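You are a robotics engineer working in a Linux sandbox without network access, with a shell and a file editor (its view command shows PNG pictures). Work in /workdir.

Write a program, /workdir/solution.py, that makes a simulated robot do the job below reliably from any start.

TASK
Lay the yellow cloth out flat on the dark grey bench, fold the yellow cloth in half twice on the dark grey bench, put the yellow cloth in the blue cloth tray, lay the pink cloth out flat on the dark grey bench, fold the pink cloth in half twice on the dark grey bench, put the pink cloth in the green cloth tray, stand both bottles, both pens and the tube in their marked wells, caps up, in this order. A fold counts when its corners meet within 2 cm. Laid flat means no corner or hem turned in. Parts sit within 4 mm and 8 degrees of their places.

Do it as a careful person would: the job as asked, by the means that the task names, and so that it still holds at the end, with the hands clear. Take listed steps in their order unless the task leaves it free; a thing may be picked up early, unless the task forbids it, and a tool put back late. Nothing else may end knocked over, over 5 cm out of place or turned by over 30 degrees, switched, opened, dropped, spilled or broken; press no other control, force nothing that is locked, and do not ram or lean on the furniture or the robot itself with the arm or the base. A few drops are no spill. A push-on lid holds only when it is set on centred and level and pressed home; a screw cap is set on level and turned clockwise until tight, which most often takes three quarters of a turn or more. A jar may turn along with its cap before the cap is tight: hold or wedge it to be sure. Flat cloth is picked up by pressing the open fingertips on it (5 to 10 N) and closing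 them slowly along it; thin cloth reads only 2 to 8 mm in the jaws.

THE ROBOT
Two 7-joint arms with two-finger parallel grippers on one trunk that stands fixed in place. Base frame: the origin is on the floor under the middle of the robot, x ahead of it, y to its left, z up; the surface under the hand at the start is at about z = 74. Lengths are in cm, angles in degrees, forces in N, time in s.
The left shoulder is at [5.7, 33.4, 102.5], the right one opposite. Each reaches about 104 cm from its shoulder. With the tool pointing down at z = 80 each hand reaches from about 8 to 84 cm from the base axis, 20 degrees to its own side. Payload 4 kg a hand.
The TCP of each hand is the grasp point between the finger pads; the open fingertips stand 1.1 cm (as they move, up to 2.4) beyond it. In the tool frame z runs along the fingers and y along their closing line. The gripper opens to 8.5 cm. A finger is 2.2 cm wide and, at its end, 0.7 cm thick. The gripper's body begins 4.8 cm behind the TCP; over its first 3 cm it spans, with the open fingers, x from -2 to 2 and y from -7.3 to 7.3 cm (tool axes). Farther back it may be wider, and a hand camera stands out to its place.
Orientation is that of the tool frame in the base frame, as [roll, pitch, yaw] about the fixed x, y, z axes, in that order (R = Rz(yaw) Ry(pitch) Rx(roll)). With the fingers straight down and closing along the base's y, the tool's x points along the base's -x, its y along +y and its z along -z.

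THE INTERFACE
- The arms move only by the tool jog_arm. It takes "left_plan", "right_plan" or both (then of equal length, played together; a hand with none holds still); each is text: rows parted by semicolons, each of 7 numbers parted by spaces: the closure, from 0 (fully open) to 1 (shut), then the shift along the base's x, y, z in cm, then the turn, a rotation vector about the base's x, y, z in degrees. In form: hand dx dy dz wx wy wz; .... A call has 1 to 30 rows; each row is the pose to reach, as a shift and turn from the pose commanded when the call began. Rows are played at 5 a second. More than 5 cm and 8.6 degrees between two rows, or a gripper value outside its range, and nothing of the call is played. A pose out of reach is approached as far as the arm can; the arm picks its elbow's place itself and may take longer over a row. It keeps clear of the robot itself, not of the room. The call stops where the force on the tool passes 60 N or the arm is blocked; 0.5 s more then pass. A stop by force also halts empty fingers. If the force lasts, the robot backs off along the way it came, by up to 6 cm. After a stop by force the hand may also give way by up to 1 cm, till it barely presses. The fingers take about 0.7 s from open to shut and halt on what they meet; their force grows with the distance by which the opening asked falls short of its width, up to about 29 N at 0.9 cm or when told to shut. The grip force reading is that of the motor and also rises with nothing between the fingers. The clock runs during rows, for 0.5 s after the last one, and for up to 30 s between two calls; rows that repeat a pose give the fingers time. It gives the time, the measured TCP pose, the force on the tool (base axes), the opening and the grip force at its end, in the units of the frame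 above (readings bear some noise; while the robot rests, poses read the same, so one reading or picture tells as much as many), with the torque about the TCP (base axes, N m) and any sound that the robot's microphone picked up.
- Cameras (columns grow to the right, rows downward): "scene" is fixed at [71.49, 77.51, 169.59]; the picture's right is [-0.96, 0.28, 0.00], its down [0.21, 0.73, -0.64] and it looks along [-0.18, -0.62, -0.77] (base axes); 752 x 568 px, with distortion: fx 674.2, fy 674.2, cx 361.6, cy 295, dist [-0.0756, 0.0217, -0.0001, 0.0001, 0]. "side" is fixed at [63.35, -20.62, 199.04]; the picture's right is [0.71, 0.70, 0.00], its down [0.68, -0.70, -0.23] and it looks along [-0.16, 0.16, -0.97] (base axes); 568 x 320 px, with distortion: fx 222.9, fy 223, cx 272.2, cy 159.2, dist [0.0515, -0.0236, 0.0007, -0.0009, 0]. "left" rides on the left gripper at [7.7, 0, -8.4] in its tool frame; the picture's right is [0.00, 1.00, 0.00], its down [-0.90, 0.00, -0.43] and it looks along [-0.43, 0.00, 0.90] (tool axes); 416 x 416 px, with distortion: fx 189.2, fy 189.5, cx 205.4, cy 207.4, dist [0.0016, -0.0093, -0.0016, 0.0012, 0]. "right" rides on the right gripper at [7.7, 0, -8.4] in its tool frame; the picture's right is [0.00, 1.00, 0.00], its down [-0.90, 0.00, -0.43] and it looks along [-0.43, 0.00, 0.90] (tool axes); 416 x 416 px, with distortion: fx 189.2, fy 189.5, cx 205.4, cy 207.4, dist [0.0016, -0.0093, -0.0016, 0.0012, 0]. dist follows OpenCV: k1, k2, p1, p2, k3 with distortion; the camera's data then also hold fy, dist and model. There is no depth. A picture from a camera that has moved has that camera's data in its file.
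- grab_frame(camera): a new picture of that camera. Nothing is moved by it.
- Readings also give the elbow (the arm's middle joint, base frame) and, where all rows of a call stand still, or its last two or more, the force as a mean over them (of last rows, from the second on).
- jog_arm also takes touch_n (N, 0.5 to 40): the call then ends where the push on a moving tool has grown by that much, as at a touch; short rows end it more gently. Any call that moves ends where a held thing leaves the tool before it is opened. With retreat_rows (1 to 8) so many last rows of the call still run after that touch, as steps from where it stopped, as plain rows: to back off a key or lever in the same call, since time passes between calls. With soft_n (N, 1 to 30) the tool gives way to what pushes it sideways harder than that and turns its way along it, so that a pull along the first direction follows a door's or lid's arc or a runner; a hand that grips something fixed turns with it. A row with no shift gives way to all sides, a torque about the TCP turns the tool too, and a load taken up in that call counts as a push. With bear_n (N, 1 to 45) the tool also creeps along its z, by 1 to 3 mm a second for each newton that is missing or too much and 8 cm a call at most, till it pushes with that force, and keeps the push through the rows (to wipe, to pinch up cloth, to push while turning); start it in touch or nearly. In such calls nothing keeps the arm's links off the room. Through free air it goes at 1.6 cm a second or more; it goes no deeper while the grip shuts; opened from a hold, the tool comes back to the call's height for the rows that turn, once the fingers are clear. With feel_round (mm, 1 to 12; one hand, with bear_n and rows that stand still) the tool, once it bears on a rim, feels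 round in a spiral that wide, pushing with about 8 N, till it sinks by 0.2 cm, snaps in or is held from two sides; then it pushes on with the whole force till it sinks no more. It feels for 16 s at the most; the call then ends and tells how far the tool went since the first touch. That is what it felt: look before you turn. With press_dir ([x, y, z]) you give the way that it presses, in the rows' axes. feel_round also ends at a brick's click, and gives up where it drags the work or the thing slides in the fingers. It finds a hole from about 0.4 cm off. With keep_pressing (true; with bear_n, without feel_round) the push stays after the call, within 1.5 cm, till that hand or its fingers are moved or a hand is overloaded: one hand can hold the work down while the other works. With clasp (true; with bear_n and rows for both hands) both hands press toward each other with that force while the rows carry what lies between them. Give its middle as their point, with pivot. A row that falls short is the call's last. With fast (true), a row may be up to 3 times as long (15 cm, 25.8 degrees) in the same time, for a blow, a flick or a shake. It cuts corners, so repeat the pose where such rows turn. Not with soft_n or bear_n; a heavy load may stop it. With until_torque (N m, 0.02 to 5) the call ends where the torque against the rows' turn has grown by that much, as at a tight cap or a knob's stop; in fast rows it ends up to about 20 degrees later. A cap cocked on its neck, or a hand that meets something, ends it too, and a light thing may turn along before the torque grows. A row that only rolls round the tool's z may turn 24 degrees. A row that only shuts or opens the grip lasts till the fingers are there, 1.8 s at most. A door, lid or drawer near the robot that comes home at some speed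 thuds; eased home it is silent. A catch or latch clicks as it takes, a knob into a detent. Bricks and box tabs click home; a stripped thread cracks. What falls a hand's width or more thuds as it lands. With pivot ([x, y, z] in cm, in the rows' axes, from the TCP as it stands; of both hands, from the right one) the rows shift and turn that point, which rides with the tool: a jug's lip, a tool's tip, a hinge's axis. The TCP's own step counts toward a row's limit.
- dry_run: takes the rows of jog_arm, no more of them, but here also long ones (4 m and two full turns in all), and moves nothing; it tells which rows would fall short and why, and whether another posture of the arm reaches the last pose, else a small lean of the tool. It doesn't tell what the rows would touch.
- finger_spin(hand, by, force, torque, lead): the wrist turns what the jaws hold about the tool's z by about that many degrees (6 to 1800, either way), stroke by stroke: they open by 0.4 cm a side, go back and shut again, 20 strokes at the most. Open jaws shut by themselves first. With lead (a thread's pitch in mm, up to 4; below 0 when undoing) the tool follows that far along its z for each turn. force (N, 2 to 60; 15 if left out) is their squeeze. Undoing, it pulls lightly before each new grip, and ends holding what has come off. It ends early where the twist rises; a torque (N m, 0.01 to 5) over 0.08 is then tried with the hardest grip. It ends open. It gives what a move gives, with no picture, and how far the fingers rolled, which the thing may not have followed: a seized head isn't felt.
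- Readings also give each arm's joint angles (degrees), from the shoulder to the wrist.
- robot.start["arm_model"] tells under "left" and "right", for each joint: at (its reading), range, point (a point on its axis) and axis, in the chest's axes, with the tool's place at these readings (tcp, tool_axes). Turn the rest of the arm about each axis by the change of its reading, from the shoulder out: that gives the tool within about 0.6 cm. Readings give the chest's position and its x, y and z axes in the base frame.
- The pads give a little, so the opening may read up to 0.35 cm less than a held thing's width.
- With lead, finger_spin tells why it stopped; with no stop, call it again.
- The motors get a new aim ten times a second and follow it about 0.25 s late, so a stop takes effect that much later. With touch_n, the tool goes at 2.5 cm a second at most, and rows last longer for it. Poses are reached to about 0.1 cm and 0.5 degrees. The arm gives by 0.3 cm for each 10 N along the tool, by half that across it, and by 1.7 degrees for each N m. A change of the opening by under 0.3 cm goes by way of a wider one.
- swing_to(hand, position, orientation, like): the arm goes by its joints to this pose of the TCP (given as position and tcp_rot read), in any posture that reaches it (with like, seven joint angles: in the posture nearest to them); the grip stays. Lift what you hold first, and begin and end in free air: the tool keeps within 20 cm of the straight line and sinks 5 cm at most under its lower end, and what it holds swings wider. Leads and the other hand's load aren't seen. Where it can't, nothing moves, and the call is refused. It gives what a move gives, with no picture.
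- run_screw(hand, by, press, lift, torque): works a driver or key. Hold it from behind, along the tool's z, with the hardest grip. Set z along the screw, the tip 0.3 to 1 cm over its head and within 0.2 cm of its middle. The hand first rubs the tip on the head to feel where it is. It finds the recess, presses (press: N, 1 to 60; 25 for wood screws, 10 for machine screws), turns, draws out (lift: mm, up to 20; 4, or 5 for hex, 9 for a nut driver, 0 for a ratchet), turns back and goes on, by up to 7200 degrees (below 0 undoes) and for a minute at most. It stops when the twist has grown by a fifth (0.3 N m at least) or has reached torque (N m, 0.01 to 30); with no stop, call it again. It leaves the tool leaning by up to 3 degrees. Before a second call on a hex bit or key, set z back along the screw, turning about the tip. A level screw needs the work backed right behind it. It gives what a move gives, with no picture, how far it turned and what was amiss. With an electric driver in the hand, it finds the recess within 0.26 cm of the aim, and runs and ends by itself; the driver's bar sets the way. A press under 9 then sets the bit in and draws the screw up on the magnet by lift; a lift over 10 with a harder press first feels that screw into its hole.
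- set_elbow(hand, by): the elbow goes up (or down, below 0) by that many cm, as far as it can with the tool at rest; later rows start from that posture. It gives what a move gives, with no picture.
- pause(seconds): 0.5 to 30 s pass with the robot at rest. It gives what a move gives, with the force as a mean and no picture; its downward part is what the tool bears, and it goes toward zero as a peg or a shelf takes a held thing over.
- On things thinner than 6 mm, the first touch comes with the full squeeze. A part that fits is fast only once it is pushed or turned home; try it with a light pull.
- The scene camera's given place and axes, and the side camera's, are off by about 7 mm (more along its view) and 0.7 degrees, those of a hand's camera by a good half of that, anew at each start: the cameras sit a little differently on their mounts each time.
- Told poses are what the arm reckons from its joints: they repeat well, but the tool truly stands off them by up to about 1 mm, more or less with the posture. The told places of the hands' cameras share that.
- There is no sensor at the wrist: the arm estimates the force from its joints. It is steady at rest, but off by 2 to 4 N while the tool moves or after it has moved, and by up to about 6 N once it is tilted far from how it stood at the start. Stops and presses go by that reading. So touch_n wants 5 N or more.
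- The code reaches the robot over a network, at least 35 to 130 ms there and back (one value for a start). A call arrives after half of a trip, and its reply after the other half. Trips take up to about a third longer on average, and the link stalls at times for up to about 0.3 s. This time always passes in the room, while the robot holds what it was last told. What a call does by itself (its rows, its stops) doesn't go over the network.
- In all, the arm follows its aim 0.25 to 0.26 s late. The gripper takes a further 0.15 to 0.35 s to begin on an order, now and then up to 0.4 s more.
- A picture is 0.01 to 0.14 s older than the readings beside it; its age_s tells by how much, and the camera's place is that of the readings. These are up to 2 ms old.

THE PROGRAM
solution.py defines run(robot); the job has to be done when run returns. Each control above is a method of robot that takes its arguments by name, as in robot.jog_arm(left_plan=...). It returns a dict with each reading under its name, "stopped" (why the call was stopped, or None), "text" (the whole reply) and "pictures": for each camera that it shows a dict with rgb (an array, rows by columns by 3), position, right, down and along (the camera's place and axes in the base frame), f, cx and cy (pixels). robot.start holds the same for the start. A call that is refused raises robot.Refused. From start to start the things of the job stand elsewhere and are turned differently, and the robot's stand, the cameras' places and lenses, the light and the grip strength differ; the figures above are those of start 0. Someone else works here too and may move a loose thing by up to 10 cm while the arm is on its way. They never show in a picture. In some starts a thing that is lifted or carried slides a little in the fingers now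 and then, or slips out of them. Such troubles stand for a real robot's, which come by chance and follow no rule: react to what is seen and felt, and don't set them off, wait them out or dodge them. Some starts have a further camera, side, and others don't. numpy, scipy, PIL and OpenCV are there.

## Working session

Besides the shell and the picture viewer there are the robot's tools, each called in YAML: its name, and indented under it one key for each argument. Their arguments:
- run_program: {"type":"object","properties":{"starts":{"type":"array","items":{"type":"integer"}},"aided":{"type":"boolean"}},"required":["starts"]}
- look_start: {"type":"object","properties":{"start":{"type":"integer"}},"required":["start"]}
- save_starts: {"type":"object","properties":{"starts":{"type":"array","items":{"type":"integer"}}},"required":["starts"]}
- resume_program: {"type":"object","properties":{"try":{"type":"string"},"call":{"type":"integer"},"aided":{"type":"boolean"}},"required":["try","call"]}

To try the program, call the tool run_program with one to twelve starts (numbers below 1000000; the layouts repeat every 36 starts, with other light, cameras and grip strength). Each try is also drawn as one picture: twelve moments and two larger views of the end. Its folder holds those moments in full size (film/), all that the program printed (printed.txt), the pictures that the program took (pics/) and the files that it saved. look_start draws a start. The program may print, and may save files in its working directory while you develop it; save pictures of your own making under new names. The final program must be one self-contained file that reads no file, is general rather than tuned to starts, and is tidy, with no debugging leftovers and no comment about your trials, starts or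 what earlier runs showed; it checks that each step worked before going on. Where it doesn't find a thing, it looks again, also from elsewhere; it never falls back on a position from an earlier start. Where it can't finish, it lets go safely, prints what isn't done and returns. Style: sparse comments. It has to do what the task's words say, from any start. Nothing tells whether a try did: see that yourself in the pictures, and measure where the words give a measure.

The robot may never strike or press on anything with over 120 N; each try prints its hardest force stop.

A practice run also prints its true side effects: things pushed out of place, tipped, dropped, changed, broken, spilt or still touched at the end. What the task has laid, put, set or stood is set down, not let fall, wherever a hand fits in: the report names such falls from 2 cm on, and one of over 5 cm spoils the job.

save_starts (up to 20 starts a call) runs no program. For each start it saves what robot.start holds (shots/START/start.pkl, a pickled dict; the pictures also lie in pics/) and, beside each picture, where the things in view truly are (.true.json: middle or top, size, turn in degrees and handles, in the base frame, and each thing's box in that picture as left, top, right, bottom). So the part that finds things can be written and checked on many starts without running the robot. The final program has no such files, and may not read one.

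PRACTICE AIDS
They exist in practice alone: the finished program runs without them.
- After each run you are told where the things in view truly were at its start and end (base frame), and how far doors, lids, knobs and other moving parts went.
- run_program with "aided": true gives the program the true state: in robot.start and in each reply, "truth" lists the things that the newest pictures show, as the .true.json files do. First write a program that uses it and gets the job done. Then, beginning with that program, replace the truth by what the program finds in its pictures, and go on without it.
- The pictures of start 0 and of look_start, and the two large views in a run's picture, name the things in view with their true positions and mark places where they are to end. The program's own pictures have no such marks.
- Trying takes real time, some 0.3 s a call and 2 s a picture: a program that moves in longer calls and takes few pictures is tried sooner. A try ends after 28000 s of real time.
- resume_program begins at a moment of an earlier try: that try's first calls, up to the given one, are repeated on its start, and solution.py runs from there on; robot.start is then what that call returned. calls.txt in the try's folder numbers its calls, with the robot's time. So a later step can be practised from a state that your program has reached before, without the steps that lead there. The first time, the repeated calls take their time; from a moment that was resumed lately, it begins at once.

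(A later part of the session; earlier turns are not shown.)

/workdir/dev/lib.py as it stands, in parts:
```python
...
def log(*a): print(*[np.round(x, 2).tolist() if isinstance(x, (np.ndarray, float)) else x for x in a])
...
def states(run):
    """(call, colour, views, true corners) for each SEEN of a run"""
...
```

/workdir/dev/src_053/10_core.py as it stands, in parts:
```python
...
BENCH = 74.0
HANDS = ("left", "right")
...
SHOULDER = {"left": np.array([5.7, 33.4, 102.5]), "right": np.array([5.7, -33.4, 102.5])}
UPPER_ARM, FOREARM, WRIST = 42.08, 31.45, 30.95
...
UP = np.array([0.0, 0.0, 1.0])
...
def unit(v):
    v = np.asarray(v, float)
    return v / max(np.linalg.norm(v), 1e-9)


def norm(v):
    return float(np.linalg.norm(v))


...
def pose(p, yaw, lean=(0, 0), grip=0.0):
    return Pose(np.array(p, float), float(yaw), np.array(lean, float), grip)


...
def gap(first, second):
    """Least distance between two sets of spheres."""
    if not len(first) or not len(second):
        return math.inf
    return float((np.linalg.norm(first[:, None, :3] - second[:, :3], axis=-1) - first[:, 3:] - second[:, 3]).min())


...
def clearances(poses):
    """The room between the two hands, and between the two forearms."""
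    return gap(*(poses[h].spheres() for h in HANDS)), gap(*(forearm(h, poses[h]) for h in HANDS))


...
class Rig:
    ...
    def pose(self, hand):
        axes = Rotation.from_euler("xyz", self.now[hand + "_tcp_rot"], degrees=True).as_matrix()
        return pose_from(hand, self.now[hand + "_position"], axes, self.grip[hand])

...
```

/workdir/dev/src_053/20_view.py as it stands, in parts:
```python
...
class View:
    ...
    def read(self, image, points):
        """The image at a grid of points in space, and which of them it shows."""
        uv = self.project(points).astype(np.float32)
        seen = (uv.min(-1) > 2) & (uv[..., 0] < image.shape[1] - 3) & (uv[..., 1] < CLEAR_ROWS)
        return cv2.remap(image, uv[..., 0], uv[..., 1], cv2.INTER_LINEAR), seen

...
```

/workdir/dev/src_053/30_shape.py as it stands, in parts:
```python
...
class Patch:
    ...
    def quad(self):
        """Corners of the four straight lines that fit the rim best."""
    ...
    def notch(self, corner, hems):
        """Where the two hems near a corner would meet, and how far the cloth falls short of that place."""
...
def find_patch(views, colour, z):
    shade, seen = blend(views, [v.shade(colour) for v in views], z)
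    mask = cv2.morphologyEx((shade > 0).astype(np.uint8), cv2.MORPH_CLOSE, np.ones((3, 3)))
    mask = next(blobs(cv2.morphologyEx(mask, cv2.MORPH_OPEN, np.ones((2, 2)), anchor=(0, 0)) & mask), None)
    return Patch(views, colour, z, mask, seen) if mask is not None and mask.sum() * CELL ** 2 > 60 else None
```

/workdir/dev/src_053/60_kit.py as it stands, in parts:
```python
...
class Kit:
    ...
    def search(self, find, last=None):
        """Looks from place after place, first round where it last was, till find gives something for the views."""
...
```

```bash
cd /workdir && for s in 35 7; do echo == $s; sed -n '/^DONE the oil/,$p' runs/053_start$s/log.txt | grep -v "grab" | cut -c1-230 | sed -E 's/ \(the readings.*//' | head -60; cat runs/053_start$s/printed.txt | cut -c1-300; done
```

```text
== 35
DONE the oil pen
#476 jog_ 1s t=1038.2 r 38.0 -36.0 104.0 y-150 l-0,-0 F2,0,-1 w8.49/0   
#477 jog_ 2s t=1039.7 l 48.8 41.9 94.0 y150 l-0,-0 F-2,1,1 w8.52/0   
wells 1 block [55.43, 38.1, 252.49] mount [-0.06, 0.54, 0.11, -0.2, -0.17, -0.59] misses [-0.0, 0.0]
TRUE block [[55.4, 38.0, 75.5], -107.0]
GRIP swab tube [5.7, 105.0, 0.0, 105.0, 0.0] tried 0
#480 jog_ 3s t=1042.5 l 43.9 32.3 87.7 y105 l0,-0 F-2,0,-1 w5.01/0   
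LOOK swab tube [44.25, 30.91, 78.1] [0.0, 0.0, 1.0] -0.26 [0.85, -0.96, 0.59] TRUE [[44.1, 28.1, 75.3], 177.0, 90]
find swab tube [44.02, 28.08, 75.3] [-0.06, -1.0, 0.0] 0.65 [0.55, 0.57, 0.82]
dry 10 left hand would fall short: row 10 (row 10: joint 1, 6 at its end (1 is at the shoulder); short by 16.6 cm and 2.0 degrees; another posture of the arm reaches the last po
dry 10 left hand would fall short: row 10 (row 10: joint 1, 6 at its end (1 is at the shoulder); short by 12.4 cm and 0.0 degrees; another posture of the arm reaches the last po
GRIP swab tube [5.7, 86.62, 38.0, 225.0, -52.0] tried 2
#485 jog_ 3s t=1045.9 l 43.8 24.9 83.9 y87 l2,38 F-1,0,2 w5.01/0   
LOOK swab tube [44.05, 28.41, 75.3] [-0.06, -1.0, 0.0] 0.26 [0.4, -0.44, 0.93] TRUE [[44.1, 28.1, 75.3], 177.0, 90]
find swab tube [44.15, 28.93, 78.1] [0.0, 0.0, 1.0] 0.3 [-0.2, 0.77, 0.33]
GRIP swab tube [5.7, 105.0, 0.0, 105.0, 0.0] tried 0
#488 jog_ 2s t=1049.3 l 44.2 29.0 87.6 y105 l-0,0 F-1,0,-1 w5.01/0   
LOOK swab tube [44.22, 30.68, 78.1] [0.0, 0.0, 1.0] -0.28 [0.67, -0.98, 0.62] TRUE [[44.1, 28.1, 75.3], 177.0, 90]
find swab tube [43.98, 28.19, 75.3] [-0.06, -1.0, 0.0] 0.61 [0.54, 0.44, 0.85]
dry 10 left hand would fall short: row 9, 10 (row 9: joint 1, 6 at its end (1 is at the shoulder); short by 0.1 cm and 3.0 degrees; another posture of the arm reaches the last p
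dry 10 left hand would fall short: row 10 (row 10: joint 1, 6 at its end (1 is at the shoulder); short by 13.3 cm and 0.0 degrees; another posture of the arm reaches the last po
GRIP swab tube [5.7, 86.6, 38.0, 225.0, -52.0] tried 2
#493 jog_ 2s t=1052.5 l 43.7 25.0 83.9 y87 l2,38 F-0,1,3 w5.01/0   
LOOK swab tube [44.05, 28.34, 75.3] [-0.06, -1.0, 0.0] 0.27 [0.4, -0.43, 0.93] TRUE [[44.1, 28.1, 75.3], 177.0, 90]
find swab tube [44.05, 28.33, 75.3] [-0.06, -1.0, 0.0] 0.27 [0.4, -0.43, 0.93]
#495 jog_ 5s t=1057.1 l 37.4 32.0 104.0 y150 l0,0 F-1,-0,2 w8.49/0   
find swab tube [43.96, 28.14, 75.3] [-0.06, -1.0, 0.0] 0.63 [0.48, 0.62, 0.77]
dry 11 left hand would fall short: row 11 (row 11: joint 1, 6 at its end (1 is at the shoulder); short by 16.6 cm and 2.0 degrees; another posture of the arm reaches the last po
dry 11 left hand would fall short: row 11 (row 11: joint 1, 6 at its end (1 is at the shoulder); short by 12.4 cm and 0.0 degrees; another posture of the arm reaches the last po
GRIP swab tube [5.7, 86.61, 38.0, 225.0, -52.0] tried 2
#500 jog_ 5s t=1061.6 l 43.8 25.0 83.8 y87 l2,38 F-3,1,2 w5.04/0   
LOOK swab tube [44.08, 28.44, 75.3] [-0.06, -1.0, 0.0] 0.28 [0.4, -0.42, 0.92] TRUE [[44.1, 28.1, 75.3], 177.0, 90]
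find swab tube [44.23, 28.94, 78.1] [0.0, 0.0, 1.0] 0.3 [-0.2, 0.77, 0.32]
#502 jog_ 5s t=1066.1 l 37.2 32.0 104.0 y150 l0,-0 F-2,1,-1 w8.49/0   
find swab tube [43.96, 28.18, 75.3] [-0.06, -1.0, 0.0] 0.62 [0.48, 0.62, 0.76]
dry 11 left hand would fall short: row 11 (row 11: joint 1, 6 at its end (1 is at the shoulder); short by 16.6 cm and 2.0 degrees; another posture of the arm reaches the last po
dry 11 left hand would fall short: row 11 (row 11: joint 1, 6 at its end (1 is at the shoulder); short by 12.4 cm and 0.0 degrees; another posture of the arm reaches the last po
GRIP swab tube [5.7, 86.68, 38.0, 225.0, -52.0] tried 2
#507 jog_ 4s t=1070.5 l 43.8 25.1 83.8 y87 l2,38 F-3,-0,2 w5.04/0   
LOOK swab tube [44.01, 28.24, 75.3] [-0.06, -1.0, 0.0] 0.26 [0.41, -0.44, 0.93] TRUE [[44.1, 28.1, 75.3], 177.0, 90]
find swab tube [44.13, 28.75, 78.1] [0.0, 0.0, 1.0] 0.3 [-0.2, 0.76, 0.34]
#509 jog_ 1s t=1071.8 l 43.8 25.1 87.0 y87 l2,38 F-1,0,2 w5.04/0 r 38.0 -36.0 104.0 y-150 l-0,-0 F2,-0,-2 w8.49/0   
#510 jog_ 3s t=1074.5 l 38.0 36.0 104.0 y150 l-0,-0 F-2,1,-0 w8.49/0 r 38.0 -36.0 104.0 y-150 l0,0 F0,-2,1 w8.49/0   
Stopped: the swab tube could not be picked up. Not done: the swab tube.
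== 7
DONE the oil pen
#426 jog_ 1s t=941.1 r 38.0 -36.0 104.0 y-150 l-0,-0 F1,-1,-1 w8.51/0   
#427 jog_ 1s t=942.9 l 65.6 34.3 94.1 y150 l0,0 F-0,0,-0 w8.51/0   
wells 1 block [72.21, 30.41, 345.25] mount [0.21, 0.32, -0.08, -0.38, -0.24, -0.02] misses [-0.0, 0.0]
TRUE block [[72.2, 30.4, 75.5], -15.0]
GRIP swab tube [6.8, 120.0, -20.0, 135.0, -20.0] tried 0
#430 jog_ 2s t=945.7 l 44.1 20.1 88.7 y120 l10,-18 F-1,-1,-1 w5.02/0   
LOOK swab tube [42.8, 18.56, 78.1] [0.0, 0.0, 1.0] -0.16 [0.84, -0.86, 0.55] TRUE [[40.0, 18.9, 75.3], -96.0, 90]
find swab tube [40.03, 19.15, 75.3] [-0.99, 0.17, 0.0] 0.54 [0.84, 0.0, 0.77]
GRIP swab tube [6.8, -9.66, 0.0, 240.0, -90.0] tried 0
#433 jog_ 5s t=951.2 l 37.3 19.6 83.7 y-10 l0,-0 F-0,0,0 w5.02/0   
LOOK swab tube [40.23, 18.78, 75.3] [-1.0, 0.09, 0.0] 0.56 [0.93, -0.12, 0.87] TRUE [[40.0, 18.9, 75.3], -96.0, 90]
#435 jog_ 2s t=953.5 l 37.6 19.1 76.7 y-5 l0,0 F-1,-1,-2 w5.02/0   
#436 jog_ 3s t=955.5 l 37.5 19.0 76.7 y-5 l0,0 F-0,-1,-2 w2.57/40   
#437 jog_ 4s t=957.6 l 37.5 19.0 95.5 y-6 l-0,0 F-1,1,-1 w2.57/40   
#438 jog_ 9s t=964.2 l 69.0 27.8 97.5 y187 l35,61 F-0,2,-4 w2.51/39   
#439 jog_ 4s t=967.0 l 77.9 30.3 88.6 y240 l45,77 F2,2,13 w2.51/40   
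HOVER swab tube well [78.37, 31.42] expect z 84.6 TRUE [[78.6, 31.5, 86.0], -126.0, 1]
#441 jog_ 3s t=968.6 l 77.8 30.1 88.7 y241 l45,78 F2,4,-1 w2.51/40  {'touch_n': 7} stopped in row 4 (left hand): the force on the tool changed by as much as was asked; the commanded pose now lies on the row's line, as far along as
INSERT swab tube (0, 0) height 7.39
#442 jog_ 1s t=969.4 l 77.8 30.1 89.0 y240 l45,78 F2,3,-4 w2.51/39   
#443 jog_ 3s t=971.2 l 77.6 30.0 88.7 y240 l45,78 F3,3,-3 w2.51/40  {'touch_n': 7} stopped in row 6 (left hand): the force on the tool changed by as much as was asked; the commanded pose now lies on the row's line, as far along as
INSERT swab tube (0.3, 0) height 7.36
#444 jog_ 1s t=972.1 l 77.5 30.1 89.1 y240 l45,78 F2,2,-4 w2.51/40   
#445 jog_ 3s t=974.2 l 77.9 30.4 88.7 y240 l45,78 F2,2,-2 w2.51/40  {'touch_n': 7} stopped in row 7 (left hand): the force on the tool changed by as much as was asked; the commanded pose now lies on the row's line, as far along as
INSERT swab tube (-0.3, 0) height 7.39
#446 jog_ 1s t=975.1 l 77.9 30.4 89.2 y240 l45,78 F2,2,-5 w2.51/40   
#447 jog_ 3s t=976.9 l 78.0 30.1 88.7 y240 l45,78 F2,2,-3 w2.51/40  {'touch_n': 7} stopped in row 6 (left hand): the force on the tool changed by as much as was asked; the commanded pose now lies on the row's line, as far along as
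INSERT swab tube (0, 0.25) height 7.41
#448 jog_ 1s t=977.7 l 77.9 30.2 89.1 y240 l45,78 F1,2,-4 w2.51/40   
#449 jog_ 3s t=979.8 l 77.6 30.3 88.7 y240 l45,78 F1,3,-2 w2.51/39  {'touch_n': 7} stopped in row 7 (left hand): the force on the tool changed by as much as was asked; the commanded pose now lies on the row's line, as far along as
INSERT swab tube (0, -0.25) height 7.39
#450 jog_ 1s t=980.6 l 77.5 30.3 89.2 y240 l45,78 F1,3,-3 w2.51/40   
#451 jog_ 3s t=982.7 l 77.4 29.7 88.7 y240 l45,78 F2,2,-3 w2.51/40  {'touch_n': 7} stopped in row 8 (left hand): the force on the tool changed by as much as was asked; the commanded pose now lies on the row's line, as far along as
INSERT swab tube (0.6, 0) height 7.39
#452 jog_ 1s t=983.5 l 77.4 29.7 89.1 y240 l45,78 F2,2,-4 w2.51/40   
#453 jog_ 4s t=986.0 l 78.0 30.7 88.7 y240 l45,78 F2,1,-3 w2.51/40  {'touch_n': 7} stopped in row 10 (left hand): the force on the tool changed by as much as was asked; the commanded pose now lies on the row's line, as far along a
INSERT swab tube (-0.6, 0) height 7.44
#454 jog_ 2s t=986.8 l 78.0 30.8 89.1 y240 l45,78 F3,2,-5 w2.51/40   
#455 jog_ 4s t=989.6 l 77.3 29.4 88.7 y240 l45,78 F2,4,-3 w2.51/39  {'touch_n': 7} stopped in row 11 (left hand): the force on the tool changed by as much as was asked; the commanded pose now lies on the row's line, as far along a
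INSERT swab tube (0.9, 0) height 7.35
#456 jog_ 1s t=990.4 l 77.3 29.4 89.0 y240 l45,78 F2,3,-5 w2.51/40   
#457 jog_ 5s t=993.3 l 78.2 31.0 88.8 y240 l45,78 F2,3,-3 w2.51/40  {'touch_n': 7} stopped in row 12 (left hand): the force on the tool changed by as much as was asked; the commanded pose now lies on the row's line, as far along a
INSERT swab tube (-0.9, 0) height 7.45
#458 jog_ 1s t=994.1 l 78.1 31.0 89.1 y240 l45,78 F2,2,-5 w2.51/40   
#459 jog_ 10s t=1000.7 l 47.4 22.0 97.6 y54 l11,19 F-0,0,-1 w2.51/40   
#460 jog_ 4s t=1004.6 l 37.6 19.0 80.1 y-5 l-0,0 F-0,0,-2 w2.51/40   
#461 jog_ 5s t=1007.3 l 37.6 19.0 76.7 y-5 l-0,0 F-0,1,-1 w2.51/39  {'touch_n': 7} stopped in row 9 (left hand): the force on the tool changed by as much as was asked; the commanded pose now lies on the row's line, as far along as
#462 jog_ 2s t=1009.7 l 37.6 19.0 76.7 y-5 l-0,-0 F-1,0,-2 w3.80/0   
#463 jog_ 2s t=1011.2 l 37.5 18.9 90.5 y-5 l-0,-0 F-1,1,-1 w3.80/0   
#464 jog_ 5s t=1015.3 l 69.6 37.7 94.0 y110 l0,-0 F-1,0,-1 w8.48/0   
wells 1 block [72.24, 30.37, 345.25] mount [0.21, 0.32, -0.08, -0.38, -0.24, -0.02] misses [0.0, -0.0]
TRUE block [[72.2, 30.4, 75.5], -15.0]
GRIP swab tube [5.7, 174.74, -20.0, 60.0, 70.0] tried 0
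#467 jog_ 4s t=1019.4 l 37.8 19.0 83.8 y175 l20,-2 F0,1,-1 w5.05/0   
LOOK swab tube [40.07, 19.0, 75.3] [-0.99, 0.1, 0.0] 0.59 [0.82, 0.08, 0.86] TRUE [[40.2, 19.0, 75.3], 89.0, 90]
#469 jog_ 2s t=1021.5 l 37.6 19.2 76.9 y174 l20,-2 F-0,1,-1 w5.05/0   
#470 jog_ 2s t=1024.2 l 37.7 19.2 76.9 y174 l20,-2 F-1,0,-1 w0.00/30   
#471 jog_ 1s t=1026.0 l 37.7 19.2 76.9 y174 l20,-2 F-1,0,-2 w3.80/0   
#472 jog_ 1s t=1027.6 l 37.6 19.3 90.5 y174 l20,-2 F-0,0,-1 w3.80/0   
Stopped: the swab tube would not go into its well. Not done: the swab tube.
```

```bash
cd /workdir && sed -n '/^#472 /,$p' runs/053_start7/log.txt | grep -E "^(find|LOOK|GRIP|HOVER|INSERT swab tube \(0, 0\))" | cut -c1-170; for s in 2 9; do echo == $s;  grep -E "^(find swab|LOOK|GRIP|ASIDE|mount|zone)" runs/053_start$s/log.txt | cut -c1-170; done
```

```text
find swab tube None None 0 None
find swab tube [49.83, 17.72, 75.3] [-1.0, 0.1, 0.0] 0.65 [0.79, 0.32, 0.82]
GRIP swab tube [5.7, 174.37, -20.0, 60.0, 70.0] tried 0
LOOK swab tube [49.5, 17.79, 75.3] [-0.99, 0.1, 0.0] 0.63 [0.81, 0.24, 0.84] TRUE [[49.7, 17.7, 75.3], 87.0, 90]
HOVER swab tube well [78.4, 31.39] expect z 84.6 TRUE [[78.5, 31.5, 84.5], -116.0, 0]
INSERT swab tube (0, 0) height 6.1
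GRIP swab tube [5.7, 174.16, -20.0, 60.0, 70.0] tried 0
LOOK swab tube [49.64, 17.91, 75.3] [-0.99, 0.13, 0.0] 0.61 [0.75, 0.23, 0.84] TRUE [[49.7, 17.9, 75.3], 84.0, 90]
HOVER swab tube well [78.4, 31.42] expect z 84.6 TRUE [[78.5, 31.5, 84.6], -110.0, 0]
INSERT swab tube (0, 0) height 6.09
GRIP swab tube [5.7, 172.77, -20.0, 60.0, 70.0] tried 0
LOOK swab tube [49.74, 17.87, 75.3] [-0.99, 0.14, 0.0] 0.61 [0.78, 0.21, 0.85] TRUE [[49.8, 17.8, 75.3], 84.0, 90]
HOVER swab tube well [78.37, 31.43] expect z 84.6 TRUE [[78.3, 31.4, 84.7], -112.0, 0]
INSERT swab tube (0, 0) height 6.13
GRIP swab tube [5.7, 172.21, -20.0, 60.0, 70.0] tried 0
LOOK swab tube [49.73, 17.85, 75.3] [-0.99, 0.14, 0.0] 0.62 [0.78, 0.22, 0.85] TRUE [[49.8, 17.8, 75.3], 83.0, 90]
HOVER swab tube well [78.38, 31.42] expect z 84.6 TRUE [[78.3, 31.5, 84.6], -110.0, 0]
INSERT swab tube (0, 0) height 6.12
GRIP swab tube [5.7, 171.67, -20.0, 60.0, 70.0] tried 0
LOOK swab tube [49.83, 17.79, 75.3] [-0.99, 0.14, 0.0] 0.63 [0.78, 0.27, 0.84] TRUE [[49.9, 17.8, 75.3], 83.0, 90]
HOVER swab tube well [78.37, 31.43] expect z 84.6 TRUE [[78.4, 31.4, 84.5], -113.0, 0]
INSERT swab tube (0, 0) height 6.08
== 2
mount [-0.29, -0.07, -0.21, 0.15, 0.02, -0.16] marks 224 median gap 0.02
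mount [0.12, -0.37, -0.09, -0.39, 0.14, 0.03] marks 51 median gap 0.03
zone [49.5, -11.7] 28.5
find swab tube [40.55, 9.48, 78.1] [0.0, 0.0, 1.0] 0.77 [0.57, 0.86, 0.89]
ASIDE alcohol bottle [48.97, 8.44, 74.0] [49.0, 11.7, 74.0]
GRIP alcohol bottle [5.7, 150.0, 0.0, 150.0, 0.0] tried 0
LOOK alcohol bottle [49.1, 8.33, 78.7] [0.0, 0.0, 1.0] 0.81 [0.72, 0.73, 0.96] TRUE [[49.0, 8.4, 78.7], -139.0, 0]
ASIDE swab tube [40.55, 9.48, 74.0] [34.0, 11.7, 74.0]
GRIP swab tube [5.7, 150.0, 0.0, 150.0, 0.0] tried 0
LOOK swab tube [40.65, 9.4, 78.1] [0.0, 0.0, 1.0] 0.9 [0.83, 0.92, 0.94] TRUE [[40.6, 9.5, 78.1], -112.0, 0]
find swab tube [34.02, 11.66, 78.1] [0.0, 0.0, 1.0] -0.16 [-0.86, 0.94, 0.96]
find swab tube [34.02, 11.7, 78.1] [0.0, 0.0, 1.0] 0.51 [-0.19, 0.93, 0.86]
GRIP swab tube [5.7, 150.0, 0.0, 150.0, 0.0] tried 0
LOOK swab tube [34.06, 11.62, 78.1] [0.0, 0.0, 1.0] 0.9 [0.83, 0.92, 0.94] TRUE [[34.0, 11.7, 78.1], -111.0, 0]
find swab tube [33.97, 11.73, 78.1] [0.0, 0.0, 1.0] -0.14 [-0.84, 0.94, 0.95]
find swab tube [34.0, 11.71, 78.1] [0.0, 0.0, 1.0] 0.49 [-0.21, 0.93, 0.87]
GRIP swab tube [5.7, 150.0, 0.0, 150.0, 0.0] tried 0
LOOK swab tube [34.0, 11.67, 78.1] [0.0, 0.0, 1.0] 0.9 [0.84, 0.93, 0.94] TRUE [[33.9, 11.8, 78.1], -111.0, 0]
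find swab tube [33.98, 11.67, 78.1] [0.0, 0.0, 1.0] -0.16 [-0.86, 0.94, 0.96]
find swab tube [34.0, 11.68, 78.1] [0.0, 0.0, 1.0] 0.48 [-0.22, 0.92, 0.87]
== 9
mount [-0.54, 0.83, -1.4, 0.7, 0.02, -0.3] marks 139 median gap 0.03
mount [-0.15, 0.02, 0.04, 0.12, -0.34, -0.45] marks 96 median gap 0.04
zone [49.3, -7.1] 28.3
find swab tube [37.45, 2.22, 78.1] [0.0, 0.0, 1.0] 0.73 [0.51, 0.86, 0.81]
ASIDE swab tube [37.45, 2.22, 74.0] [44.42, 16.1, 74.0]
GRIP swab tube [5.7, 150.0, 0.0, 150.0, 0.0] tried 0
LOOK swab tube [37.04, 2.86, 78.1] [0.0, 0.0, 1.0] 0.81 [0.91, 0.72, 0.8] TRUE [[37.5, 2.4, 78.1], -60.0, 0]
find swab tube [45.02, 15.95, 78.1] [0.0, 0.0, 1.0] 0.09 [-0.61, 0.97, 0.87]
find swab tube [45.01, 15.92, 78.1] [0.0, 0.0, 1.0] 0.47 [-0.23, 0.95, 0.74]
GRIP swab tube [5.7, 150.0, 0.0, 150.0, 0.0] tried 0
LOOK swab tube [44.44, 16.2, 78.1] [0.0, 0.0, 1.0] 0.89 [0.91, 0.95, 0.8] TRUE [[44.9, 15.7, 78.1], -60.0, 0]
find swab tube [45.15, 16.03, 78.1] [0.0, 0.0, 1.0] 0.09 [-0.61, 0.97, 0.86]
find swab tube [45.11, 15.92, 78.1] [0.0, 0.0, 1.0] 0.48 [-0.22, 0.95, 0.76]
GRIP swab tube [5.7, 150.0, 0.0, 150.0, 0.0] tried 0
LOOK swab tube [44.58, 16.22, 78.1] [0.0, 0.0, 1.0] 0.89 [0.92, 0.95, 0.81] TRUE [[45.0, 15.7, 78.1], -59.0, 0]
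find swab tube [44.95, 16.09, 78.1] [0.0, 0.0, 1.0] 0.07 [-0.63, 0.97, 0.86]
find swab tube [44.85, 15.97, 78.1] [0.0, 0.0, 1.0] 0.46 [-0.24, 0.95, 0.75]
```

```bash
cd /workdir && cat > dev/arm1.py <<'E'
exec(open('/workdir/dev/lib.py').read())
import re
def arm(hand,q,re_=7.0,ru=4.5,rw=5):
    line = q.wrist - SHOULDER[hand]
    along = unit(line)
    part = min((UPPER_ARM ** 2 - FOREARM ** 2 + line @ line) / (2 * norm(line)), UPPER_ARM)
    elbow = SHOULDER[hand] + part * along + math.sqrt(UPPER_ARM ** 2 - part ** 2) * unit(UP - along[2] * along)
    pts=np.concatenate([np.linspace(SHOULDER[hand],elbow,12),np.linspace(elbow,q.wrist,10)[1:]])
    r=np.interp(np.arange(21),[0,8,11,14,20],[ru,ru,re_,4.5,rw])
    return np.column_stack([pts,r]),elbow
rows=[]
for d in sorted(glob.glob('/workdir/runs/05[03]_start*')):
    L=open(d+'/log.txt').read().splitlines(); P={}
    for i,l in enumerate(L):
        if not l.startswith('#') or 'grab' in l: continue
        for m in re.finditer(r' ([lr]) ([-\d.]+) ([-\d.]+) ([-\d.]+) y([-\d]+) l([-\d]+),([-\d]+)',l):
            v=[float(x) for x in m.groups()[1:]]; P['left' if m[1]=='l' else 'right']=pose(v[:3],v[3],v[4:])
        if len(P)==2:
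            short=i+1<len(L) and L[i+1].startswith('SHORT') and 'other arm' in L[i+1]
            g=gap(*(arm(h,P[h])[0] for h in HANDS))
            rows.append((g,short,d[-11:],l.split()[0],clearances(P)[1],[np.round(P[h].p).tolist()+np.round(P[h].lean).tolist() for h in HANDS]))
rows.sort(key=lambda r:r[0])
print('short',np.round([r[0] for r in rows if r[1]],1))
print('free',np.round([r[0] for r in rows if not r[1]][:150],1))
for r in [r for r in rows if r[1] and r[0]>4.5][:30]: print(np.round(r[0],1),*r[2:4],r[5])
E
python3 dev/arm1.py
```

```text
short [-6.7 -4.  -2.7 -2.6 -2.2 -2.2 -2.1 -2.  -1.8 -1.7 -1.7 -1.6 -1.6 -1.4
 -1.2 -1.  -1.  -1.  -1.  -0.5 -0.4 -0.4 -0.4 -0.2 -0.2  2.7  3.   3.9
  4.   4.8  5.2  5.3  5.8  6.3]
free [-7.7 -7.6 -7.6 -7.6 -7.5 -6.4 -6.2 -6.1 -6.1 -5.9 -5.9 -5.9 -5.8 -5.7
 -5.3 -5.1 -5.1 -5.1 -5.  -5.  -4.9 -4.5 -4.4 -4.2 -4.2 -4.2 -4.1 -4.
 -4.  -3.8 -3.7 -3.6 -3.6 -3.6 -3.5 -3.5 -3.5 -3.4 -3.3 -3.2 -3.2 -3.2
 -3.1 -3.  -3.  -2.9 -2.8 -2.8 -2.7 -2.4 -2.4 -2.3 -2.3 -2.3 -2.2 -2.
 -1.8 -1.7 -1.7 -1.6 -1.6 -1.5 -1.4 -1.4 -1.4 -1.4 -1.3 -1.3 -1.2 -0.9
 -0.9 -0.9 -0.7 -0.7 -0.6 -0.6 -0.6 -0.5 -0.5 -0.5 -0.4 -0.4 -0.4 -0.4
 -0.4 -0.4 -0.3 -0.3 -0.3 -0.3 -0.3 -0.3 -0.3 -0.2 -0.1 -0.1 -0.  -0.
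  0.1  0.2  0.2  0.2  0.2  0.3  0.3  0.3  0.3  0.3  0.3  0.3  0.4  0.4
  0.4  0.4  0.4  0.4  0.5  0.6  0.6  0.6  0.6  0.6  0.7  0.7  0.7  0.7
  0.7  0.7  0.8  0.8  0.8  0.9  0.9  0.9  0.9  0.9  1.   1.   1.   1.
  1.   1.   1.1  1.2  1.2  1.2  1.2  1.3  1.3  1.3]
4.8 053_start24 #339 [[39.0, -5.0, 107.0, 15.0, 0.0], [58.0, -6.0, 107.0, -5.0, 6.0]]
5.2 /053_start4 #262 [[36.0, -1.0, 100.0, 16.0, 1.0], [52.0, -0.0, 99.0, -11.0, 3.0]]
5.3 053_start21 #323 [[42.0, -8.0, 107.0, 13.0, -0.0], [58.0, -14.0, 107.0, -4.0, 4.0]]
5.8 053_start13 #103 [[36.0, -1.0, 102.0, 16.0, 0.0], [52.0, -1.0, 99.0, -11.0, 3.0]]
6.3 /053_start4 #123 [[38.0, -1.0, 91.0, 16.0, -0.0], [50.0, -1.0, 91.0, -16.0, -0.0]]
```

```bash
cd /workdir && cat >> dev/arm1.py <<'E'
print()
for r in [r for r in rows if r[0]<-1.9]: print(np.round(r[0],1),*r[1:4],round(r[4],1),r[5])
E
python3 dev/arm1.py | tail -66 | awk 'NR%2==0' | cut -c1-140
```

```text
-7.6 False /050_start1 #34 -7.2 [[68.0, 10.0, 77.0, 0.0, -0.0], [54.0, 10.0, 83.0, 2.0, -8.0]]
-7.6 False 050_start47 #316 -6.8 [[47.0, -20.0, 87.0, 0.0, -0.0], [64.0, -12.0, 77.0, 0.0, 0.0]]
-6.7 True /050_start1 #27 -6.0 [[68.0, 10.0, 87.0, 0.0, 0.0], [54.0, 10.0, 88.0, 1.0, -8.0]]
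-6.2 False /050_start1 #28 -5.5 [[68.0, 10.0, 77.0, 0.0, 0.0], [54.0, 10.0, 88.0, 1.0, -8.0]]
-6.1 False 050_start33 #56 -5.4 [[67.0, 7.0, 77.0, 0.0, 0.0], [54.0, 8.0, 87.0, 3.0, -7.0]]
-5.9 False 050_start33 #52 -5.3 [[67.0, 8.0, 87.0, 0.0, -0.0], [54.0, 8.0, 87.0, 3.0, -7.0]]
-5.8 False /050_start1 #30 -5.2 [[68.0, 10.0, 77.0, 0.0, -0.0], [54.0, 10.0, 88.0, 1.0, -8.0]]
-5.3 False 050_start14 #47 -4.8 [[50.0, -12.0, 87.0, 0.0, -1.0], [63.0, -8.0, 87.0, -7.0, -2.0]]
-5.1 False /050_start1 #32 -4.5 [[68.0, 10.0, 77.0, 0.0, -0.0], [54.0, 10.0, 79.0, 2.0, -8.0]]
-5.0 False 050_start33 #57 -4.4 [[67.0, 7.0, 77.0, 0.0, 0.0], [54.0, 8.0, 79.0, 3.0, -8.0]]
-4.9 False 050_start33 #58 -4.3 [[67.0, 7.0, 77.0, 0.0, 0.0], [54.0, 8.0, 79.0, 3.0, -8.0]]
-4.4 False 050_start14 #46 -3.8 [[50.0, -9.0, 93.0, 0.0, 0.0], [63.0, -10.0, 90.0, -6.0, -4.0]]
-4.2 False 050_start33 #51 -3.5 [[67.0, 10.0, 90.0, 0.0, -0.0], [54.0, 6.0, 90.0, 2.0, -8.0]]
-4.1 False 050_start52 #370 -3.7 [[41.0, -8.0, 87.0, -0.0, 0.0], [58.0, -4.0, 77.0, 0.0, 0.0]]
-4.0 False 050_start52 #369 -3.6 [[41.0, -8.0, 87.0, -0.0, 0.0], [58.0, -4.0, 77.0, 0.0, -0.0]]
-3.8 False 050_start47 #41 -3.2 [[48.0, -6.0, 87.0, 0.0, 0.0], [60.0, -4.0, 77.0, -8.0, -2.0]]
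-3.6 False 050_start47 #43 -3.0 [[48.0, -6.0, 87.0, 0.0, 0.0], [60.0, -4.0, 77.0, -8.0, -2.0]]
-3.6 False /053_start7 #328 3.9 [[29.0, -11.0, 102.0, 16.0, 27.0], [45.0, -11.0, 98.0, -15.0, 28.0]]
-3.5 False 050_start26 #455 -2.9 [[42.0, 2.0, 85.0, 0.0, 0.0], [62.0, 10.0, 84.0, 3.0, 2.0]]
-3.4 False 050_start26 #459 -2.8 [[42.0, 2.0, 86.0, 0.0, 0.0], [62.0, 10.0, 87.0, 3.0, 2.0]]
-3.2 False 050_start26 #447 -2.8 [[40.0, 2.0, 87.0, -0.0, -0.0], [58.0, 10.0, 87.0, 0.0, 0.0]]
-3.2 False 050_start59 #117 -2.6 [[44.0, -14.0, 98.0, 0.0, 0.0], [60.0, -15.0, 95.0, -0.0, 0.0]]
-3.0 False 050_start26 #457 -2.4 [[42.0, 2.0, 86.0, 0.0, 0.0], [62.0, 10.0, 87.0, 3.0, 2.0]]
-2.9 False 050_start14 #50 -2.3 [[50.0, -13.0, 84.0, 0.0, -0.0], [63.0, -8.0, 87.0, -7.0, -2.0]]
-2.8 False 050_start47 #45 -2.2 [[48.0, -5.0, 79.0, -0.0, -0.0], [60.0, -4.0, 77.0, -8.0, -2.0]]
-2.7 True /053_start7 #206 9.2 [[31.0, -11.0, 94.0, 16.0, 28.0], [49.0, -11.0, 95.0, -16.0, 28.0]]
-2.4 False 050_start47 #214 -1.8 [[45.0, -14.0, 87.0, 0.0, -0.0], [57.0, -16.0, 77.0, -8.0, 1.0]]
-2.3 False 050_start47 #215 -1.7 [[45.0, -14.0, 87.0, 0.0, -0.0], [57.0, -16.0, 76.0, -8.0, 1.0]]
-2.3 False 050_start26 #450 -1.6 [[40.0, 2.0, 83.0, 0.0, -0.0], [58.0, 10.0, 82.0, -0.0, -0.0]]
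-2.2 True 053_start24 #354 3.4 [[42.0, -12.0, 93.0, 16.0, 27.0], [64.0, -12.0, 97.0, -6.0, 31.0]]
-2.1 True 053_start24 #353 3.5 [[42.0, -12.0, 93.0, 16.0, 27.0], [63.0, -12.0, 94.0, -8.0, 30.0]]
-2.0 True 053_start17 #392 15.4 [[28.0, -17.0, 86.0, 16.0, 27.0], [42.0, -17.0, 92.0, -16.0, 28.0]]
```

```bash
cd /workdir && cat > dev/ear2.py <<'E'
exec(open('/workdir/dev/lib.py').read())
import re
rows=[]
for d in sorted(glob.glob('/workdir/runs/05[03]_start*')):
    run=os.path.basename(d)
    if run=='050_start1': continue
    L=open(d+'/log.txt').read().splitlines()
    idx=[i for i,l in enumerate(L) if l.startswith('SEEN')]+[len(L)]
    for (a,b),(n,(col,vs,c)) in zip(zip(idx,idx[1:]),states(run).items()):
        C=[l for l in L[a:b] if l.startswith('CORNER')]
        if not C or len(vs)<2: continue
        p=find_patch(vs,col,BENCH+0.2)
        for l in C:
            m=re.search(r'size ([-\d.]+) true in ([-\d.]+) side ([-\d.]+) z ([-\d.]+)',l); j=int(l.split()[1])
            k=np.linalg.norm(p.quad-c[j,:2],axis=1).argmin()
            hems=[unit(p.quad[i%4]-p.quad[k]) for i in (k-1,k+1)]
            o=p.notch(p.quad[k],hems)
            rows.append((run[4:],j,float(m[1]),round(o[1],2) if o else None,'in',float(m[2]),'z',float(m[4]),'quad in',round(float((c[j,:2]-p.quad[k])@unit(hems[0]+hems[1])),2)))
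print(len(rows))
for r in sorted([r for r in rows if 0.55<max(r[2],r[3] or 0) and r[2]<1.25],key=lambda r:max(r[2],r[3] or 0)): print(*r)
E
python3 dev/ear2.py
```

```text
Traceback (most recent call last):
  File "/workdir/dev/ear2.py", line 9, in <module>
    for (a,b),(n,(col,vs,c)) in zip(zip(idx,idx[1:]),states(run).items()):
                                                     ~~~~~~^^^^^
  File "<string>", line 16, in states
FileNotFoundError: [Errno 2] No such file or directory: '/workdir/runs/053_start2/seen.pkl'
```

```bash
cd /workdir && sed -i "s/if run=='050_start1': continue/if run=='050_start1' or not os.path.exists(d+'\/seen.pkl'): continue/" dev/ear2.py && python3 dev/ear2.py
```

```text
364
start5 1 0.32 0.57 in 0.03 z 0.0 quad in 0.24
start5 3 0.4 0.57 in 0.04 z 0.0 quad in 0.21
start59 1 0.57 0.28 in 0.28 z 1.0 quad in 0.28
start21 0 0.14 0.57 in 0.0 z 0.0 quad in -0.14
start35 3 0.57 0.07 in 0.18 z 1.1 quad in 0.35
start11 3 0.41 0.58 in 0.33 z 0.0 quad in 0.4
start17 3 0.4 0.58 in 0.11 z 0.2 quad in 0.39
start4 1 0.59 0.15 in -0.31 z 1.2 quad in -0.11
start30 1 0.39 0.61 in -0.19 z 0.0 quad in 0.23
start14 2 0.62 0.57 in 0.34 z 0.5 quad in 0.71
start52 1 0.29 0.62 in -0.27 z 0.0 quad in 0.1
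start17 3 0.61 0.62 in 0.41 z 0.0 quad in 0.55
start59 3 0.63 0.36 in 0.1 z 0.7 quad in 0.22
start0 1 0.64 0.25 in -0.32 z 1.0 quad in -0.02
start17 0 0.38 0.64 in 0.17 z 0.0 quad in 0.32
start35 0 0.41 0.64 in 0.26 z 0.0 quad in 0.41
start33 3 0.65 0.11 in 0.58 z 1.1 quad in 0.73
start13 0 0.5 0.66 in 0.14 z 0.0 quad in 0.18
start20 2 0.24 0.67 in -0.04 z 0.0 quad in 0.11
start20 3 0.68 0.52 in 0.05 z 0.6 quad in 0.17
start11 2 0.7 0.6 in 0.08 z 0.4 quad in 0.1
start7 3 0.51 0.7 in 0.15 z 0.0 quad in 0.42
start52 3 0.78 0.78 in 0.34 z 0.8 quad in 1.18
start44 0 0.54 0.79 in 0.19 z 0.0 quad in 0.27
start44 0 0.53 0.8 in 0.18 z 0.0 quad in 0.43
start14 3 0.82 0.2 in 0.1 z 1.3 quad in 0.16
start30 1 0.82 0.23 in 0.41 z 1.2 quad in 0.59
start47 3 0.82 0.15 in 0.47 z 1.2 quad in 0.24
start24 1 0.84 0.28 in 0.42 z 0.8 quad in 0.45
start52 1 0.85 0.57 in 0.64 z 1.3 quad in 1.06
start47 3 0.86 0.13 in 0.44 z 1.4 quad in 0.29
start0 1 0.86 0.42 in 0.02 z 0.9 quad in 0.26
start0 1 0.86 0.56 in 0.01 z 0.9 quad in 0.27
start21 1 0.87 0.52 in 0.24 z 1.4 quad in 0.44
start5 3 0.76 0.89 in 0.56 z 0.0 quad in 0.69
start30 1 0.9 0.39 in 0.33 z 1.0 quad in 0.56
start26 1 0.93 0.36 in 0.15 z 1.1 quad in 0.6
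start26 1 0.94 0.49 in 0.15 z 1.1 quad in 0.63
start44 3 0.94 0.9 in 1.52 z 1.4 quad in 1.71
start52 2 0.94 0.49 in 0.39 z 1.2 quad in 0.61
start21 3 0.94 0.94 in 1.08 z 1.2 quad in 1.23
start52 2 0.99 0.66 in 0.56 z 0.7 quad in 1.04
start21 1 0.99 0.28 in 0.35 z 1.4 quad in 0.49
start11 1 1.01 1.0 in 2.2 z 0.0 quad in 2.03
start14 1 1.02 0.82 in 0.68 z 1.1 quad in 0.88
start28 3 0.86 1.03 in 1.8 z 0.0 quad in 2.25
start11 1 1.04 0.98 in 2.23 z 0.0 quad in 2.13
start14 1 1.05 0.66 in 0.84 z 1.1 quad in 1.15
start26 3 1.05 0.99 in 0.59 z 1.1 quad in 0.96
start14 1 1.06 0.81 in 0.77 z 1.1 quad in 1.03
start0 3 1.06 0.47 in 0.92 z 1.7 quad in 1.72
start5 1 1.07 1.06 in 2.22 z 0.0 quad in 2.4
start17 3 0.65 1.07 in 0.59 z 0.0 quad in 0.62
start21 3 1.09 1.09 in 1.9 z 0.9 quad in 1.88
start30 3 1.13 0.85 in 0.64 z 1.2 quad in 0.78
start44 3 0.99 1.13 in 1.13 z 1.5 quad in 1.7
start0 3 1.15 0.72 in 1.01 z 1.7 quad in 1.67
start24 3 1.17 0.84 in 2.11 z 0.9 quad in 2.22
start28 3 1.18 0.24 in 0.2 z 1.5 quad in 0.39
start30 3 1.22 1.06 in 0.72 z 1.2 quad in 1.14
start5 1 0.97 1.28 in 1.88 z 0.0 quad in 2.39
start52 1 1.24 1.36 in 2.36 z 0.0 quad in 2.83
start35 3 1.19 1.4 in 2.78 z 0.0 quad in 2.65
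start21 3 0.85 1.41 in 1.63 z 0.0 quad in 2.19
```

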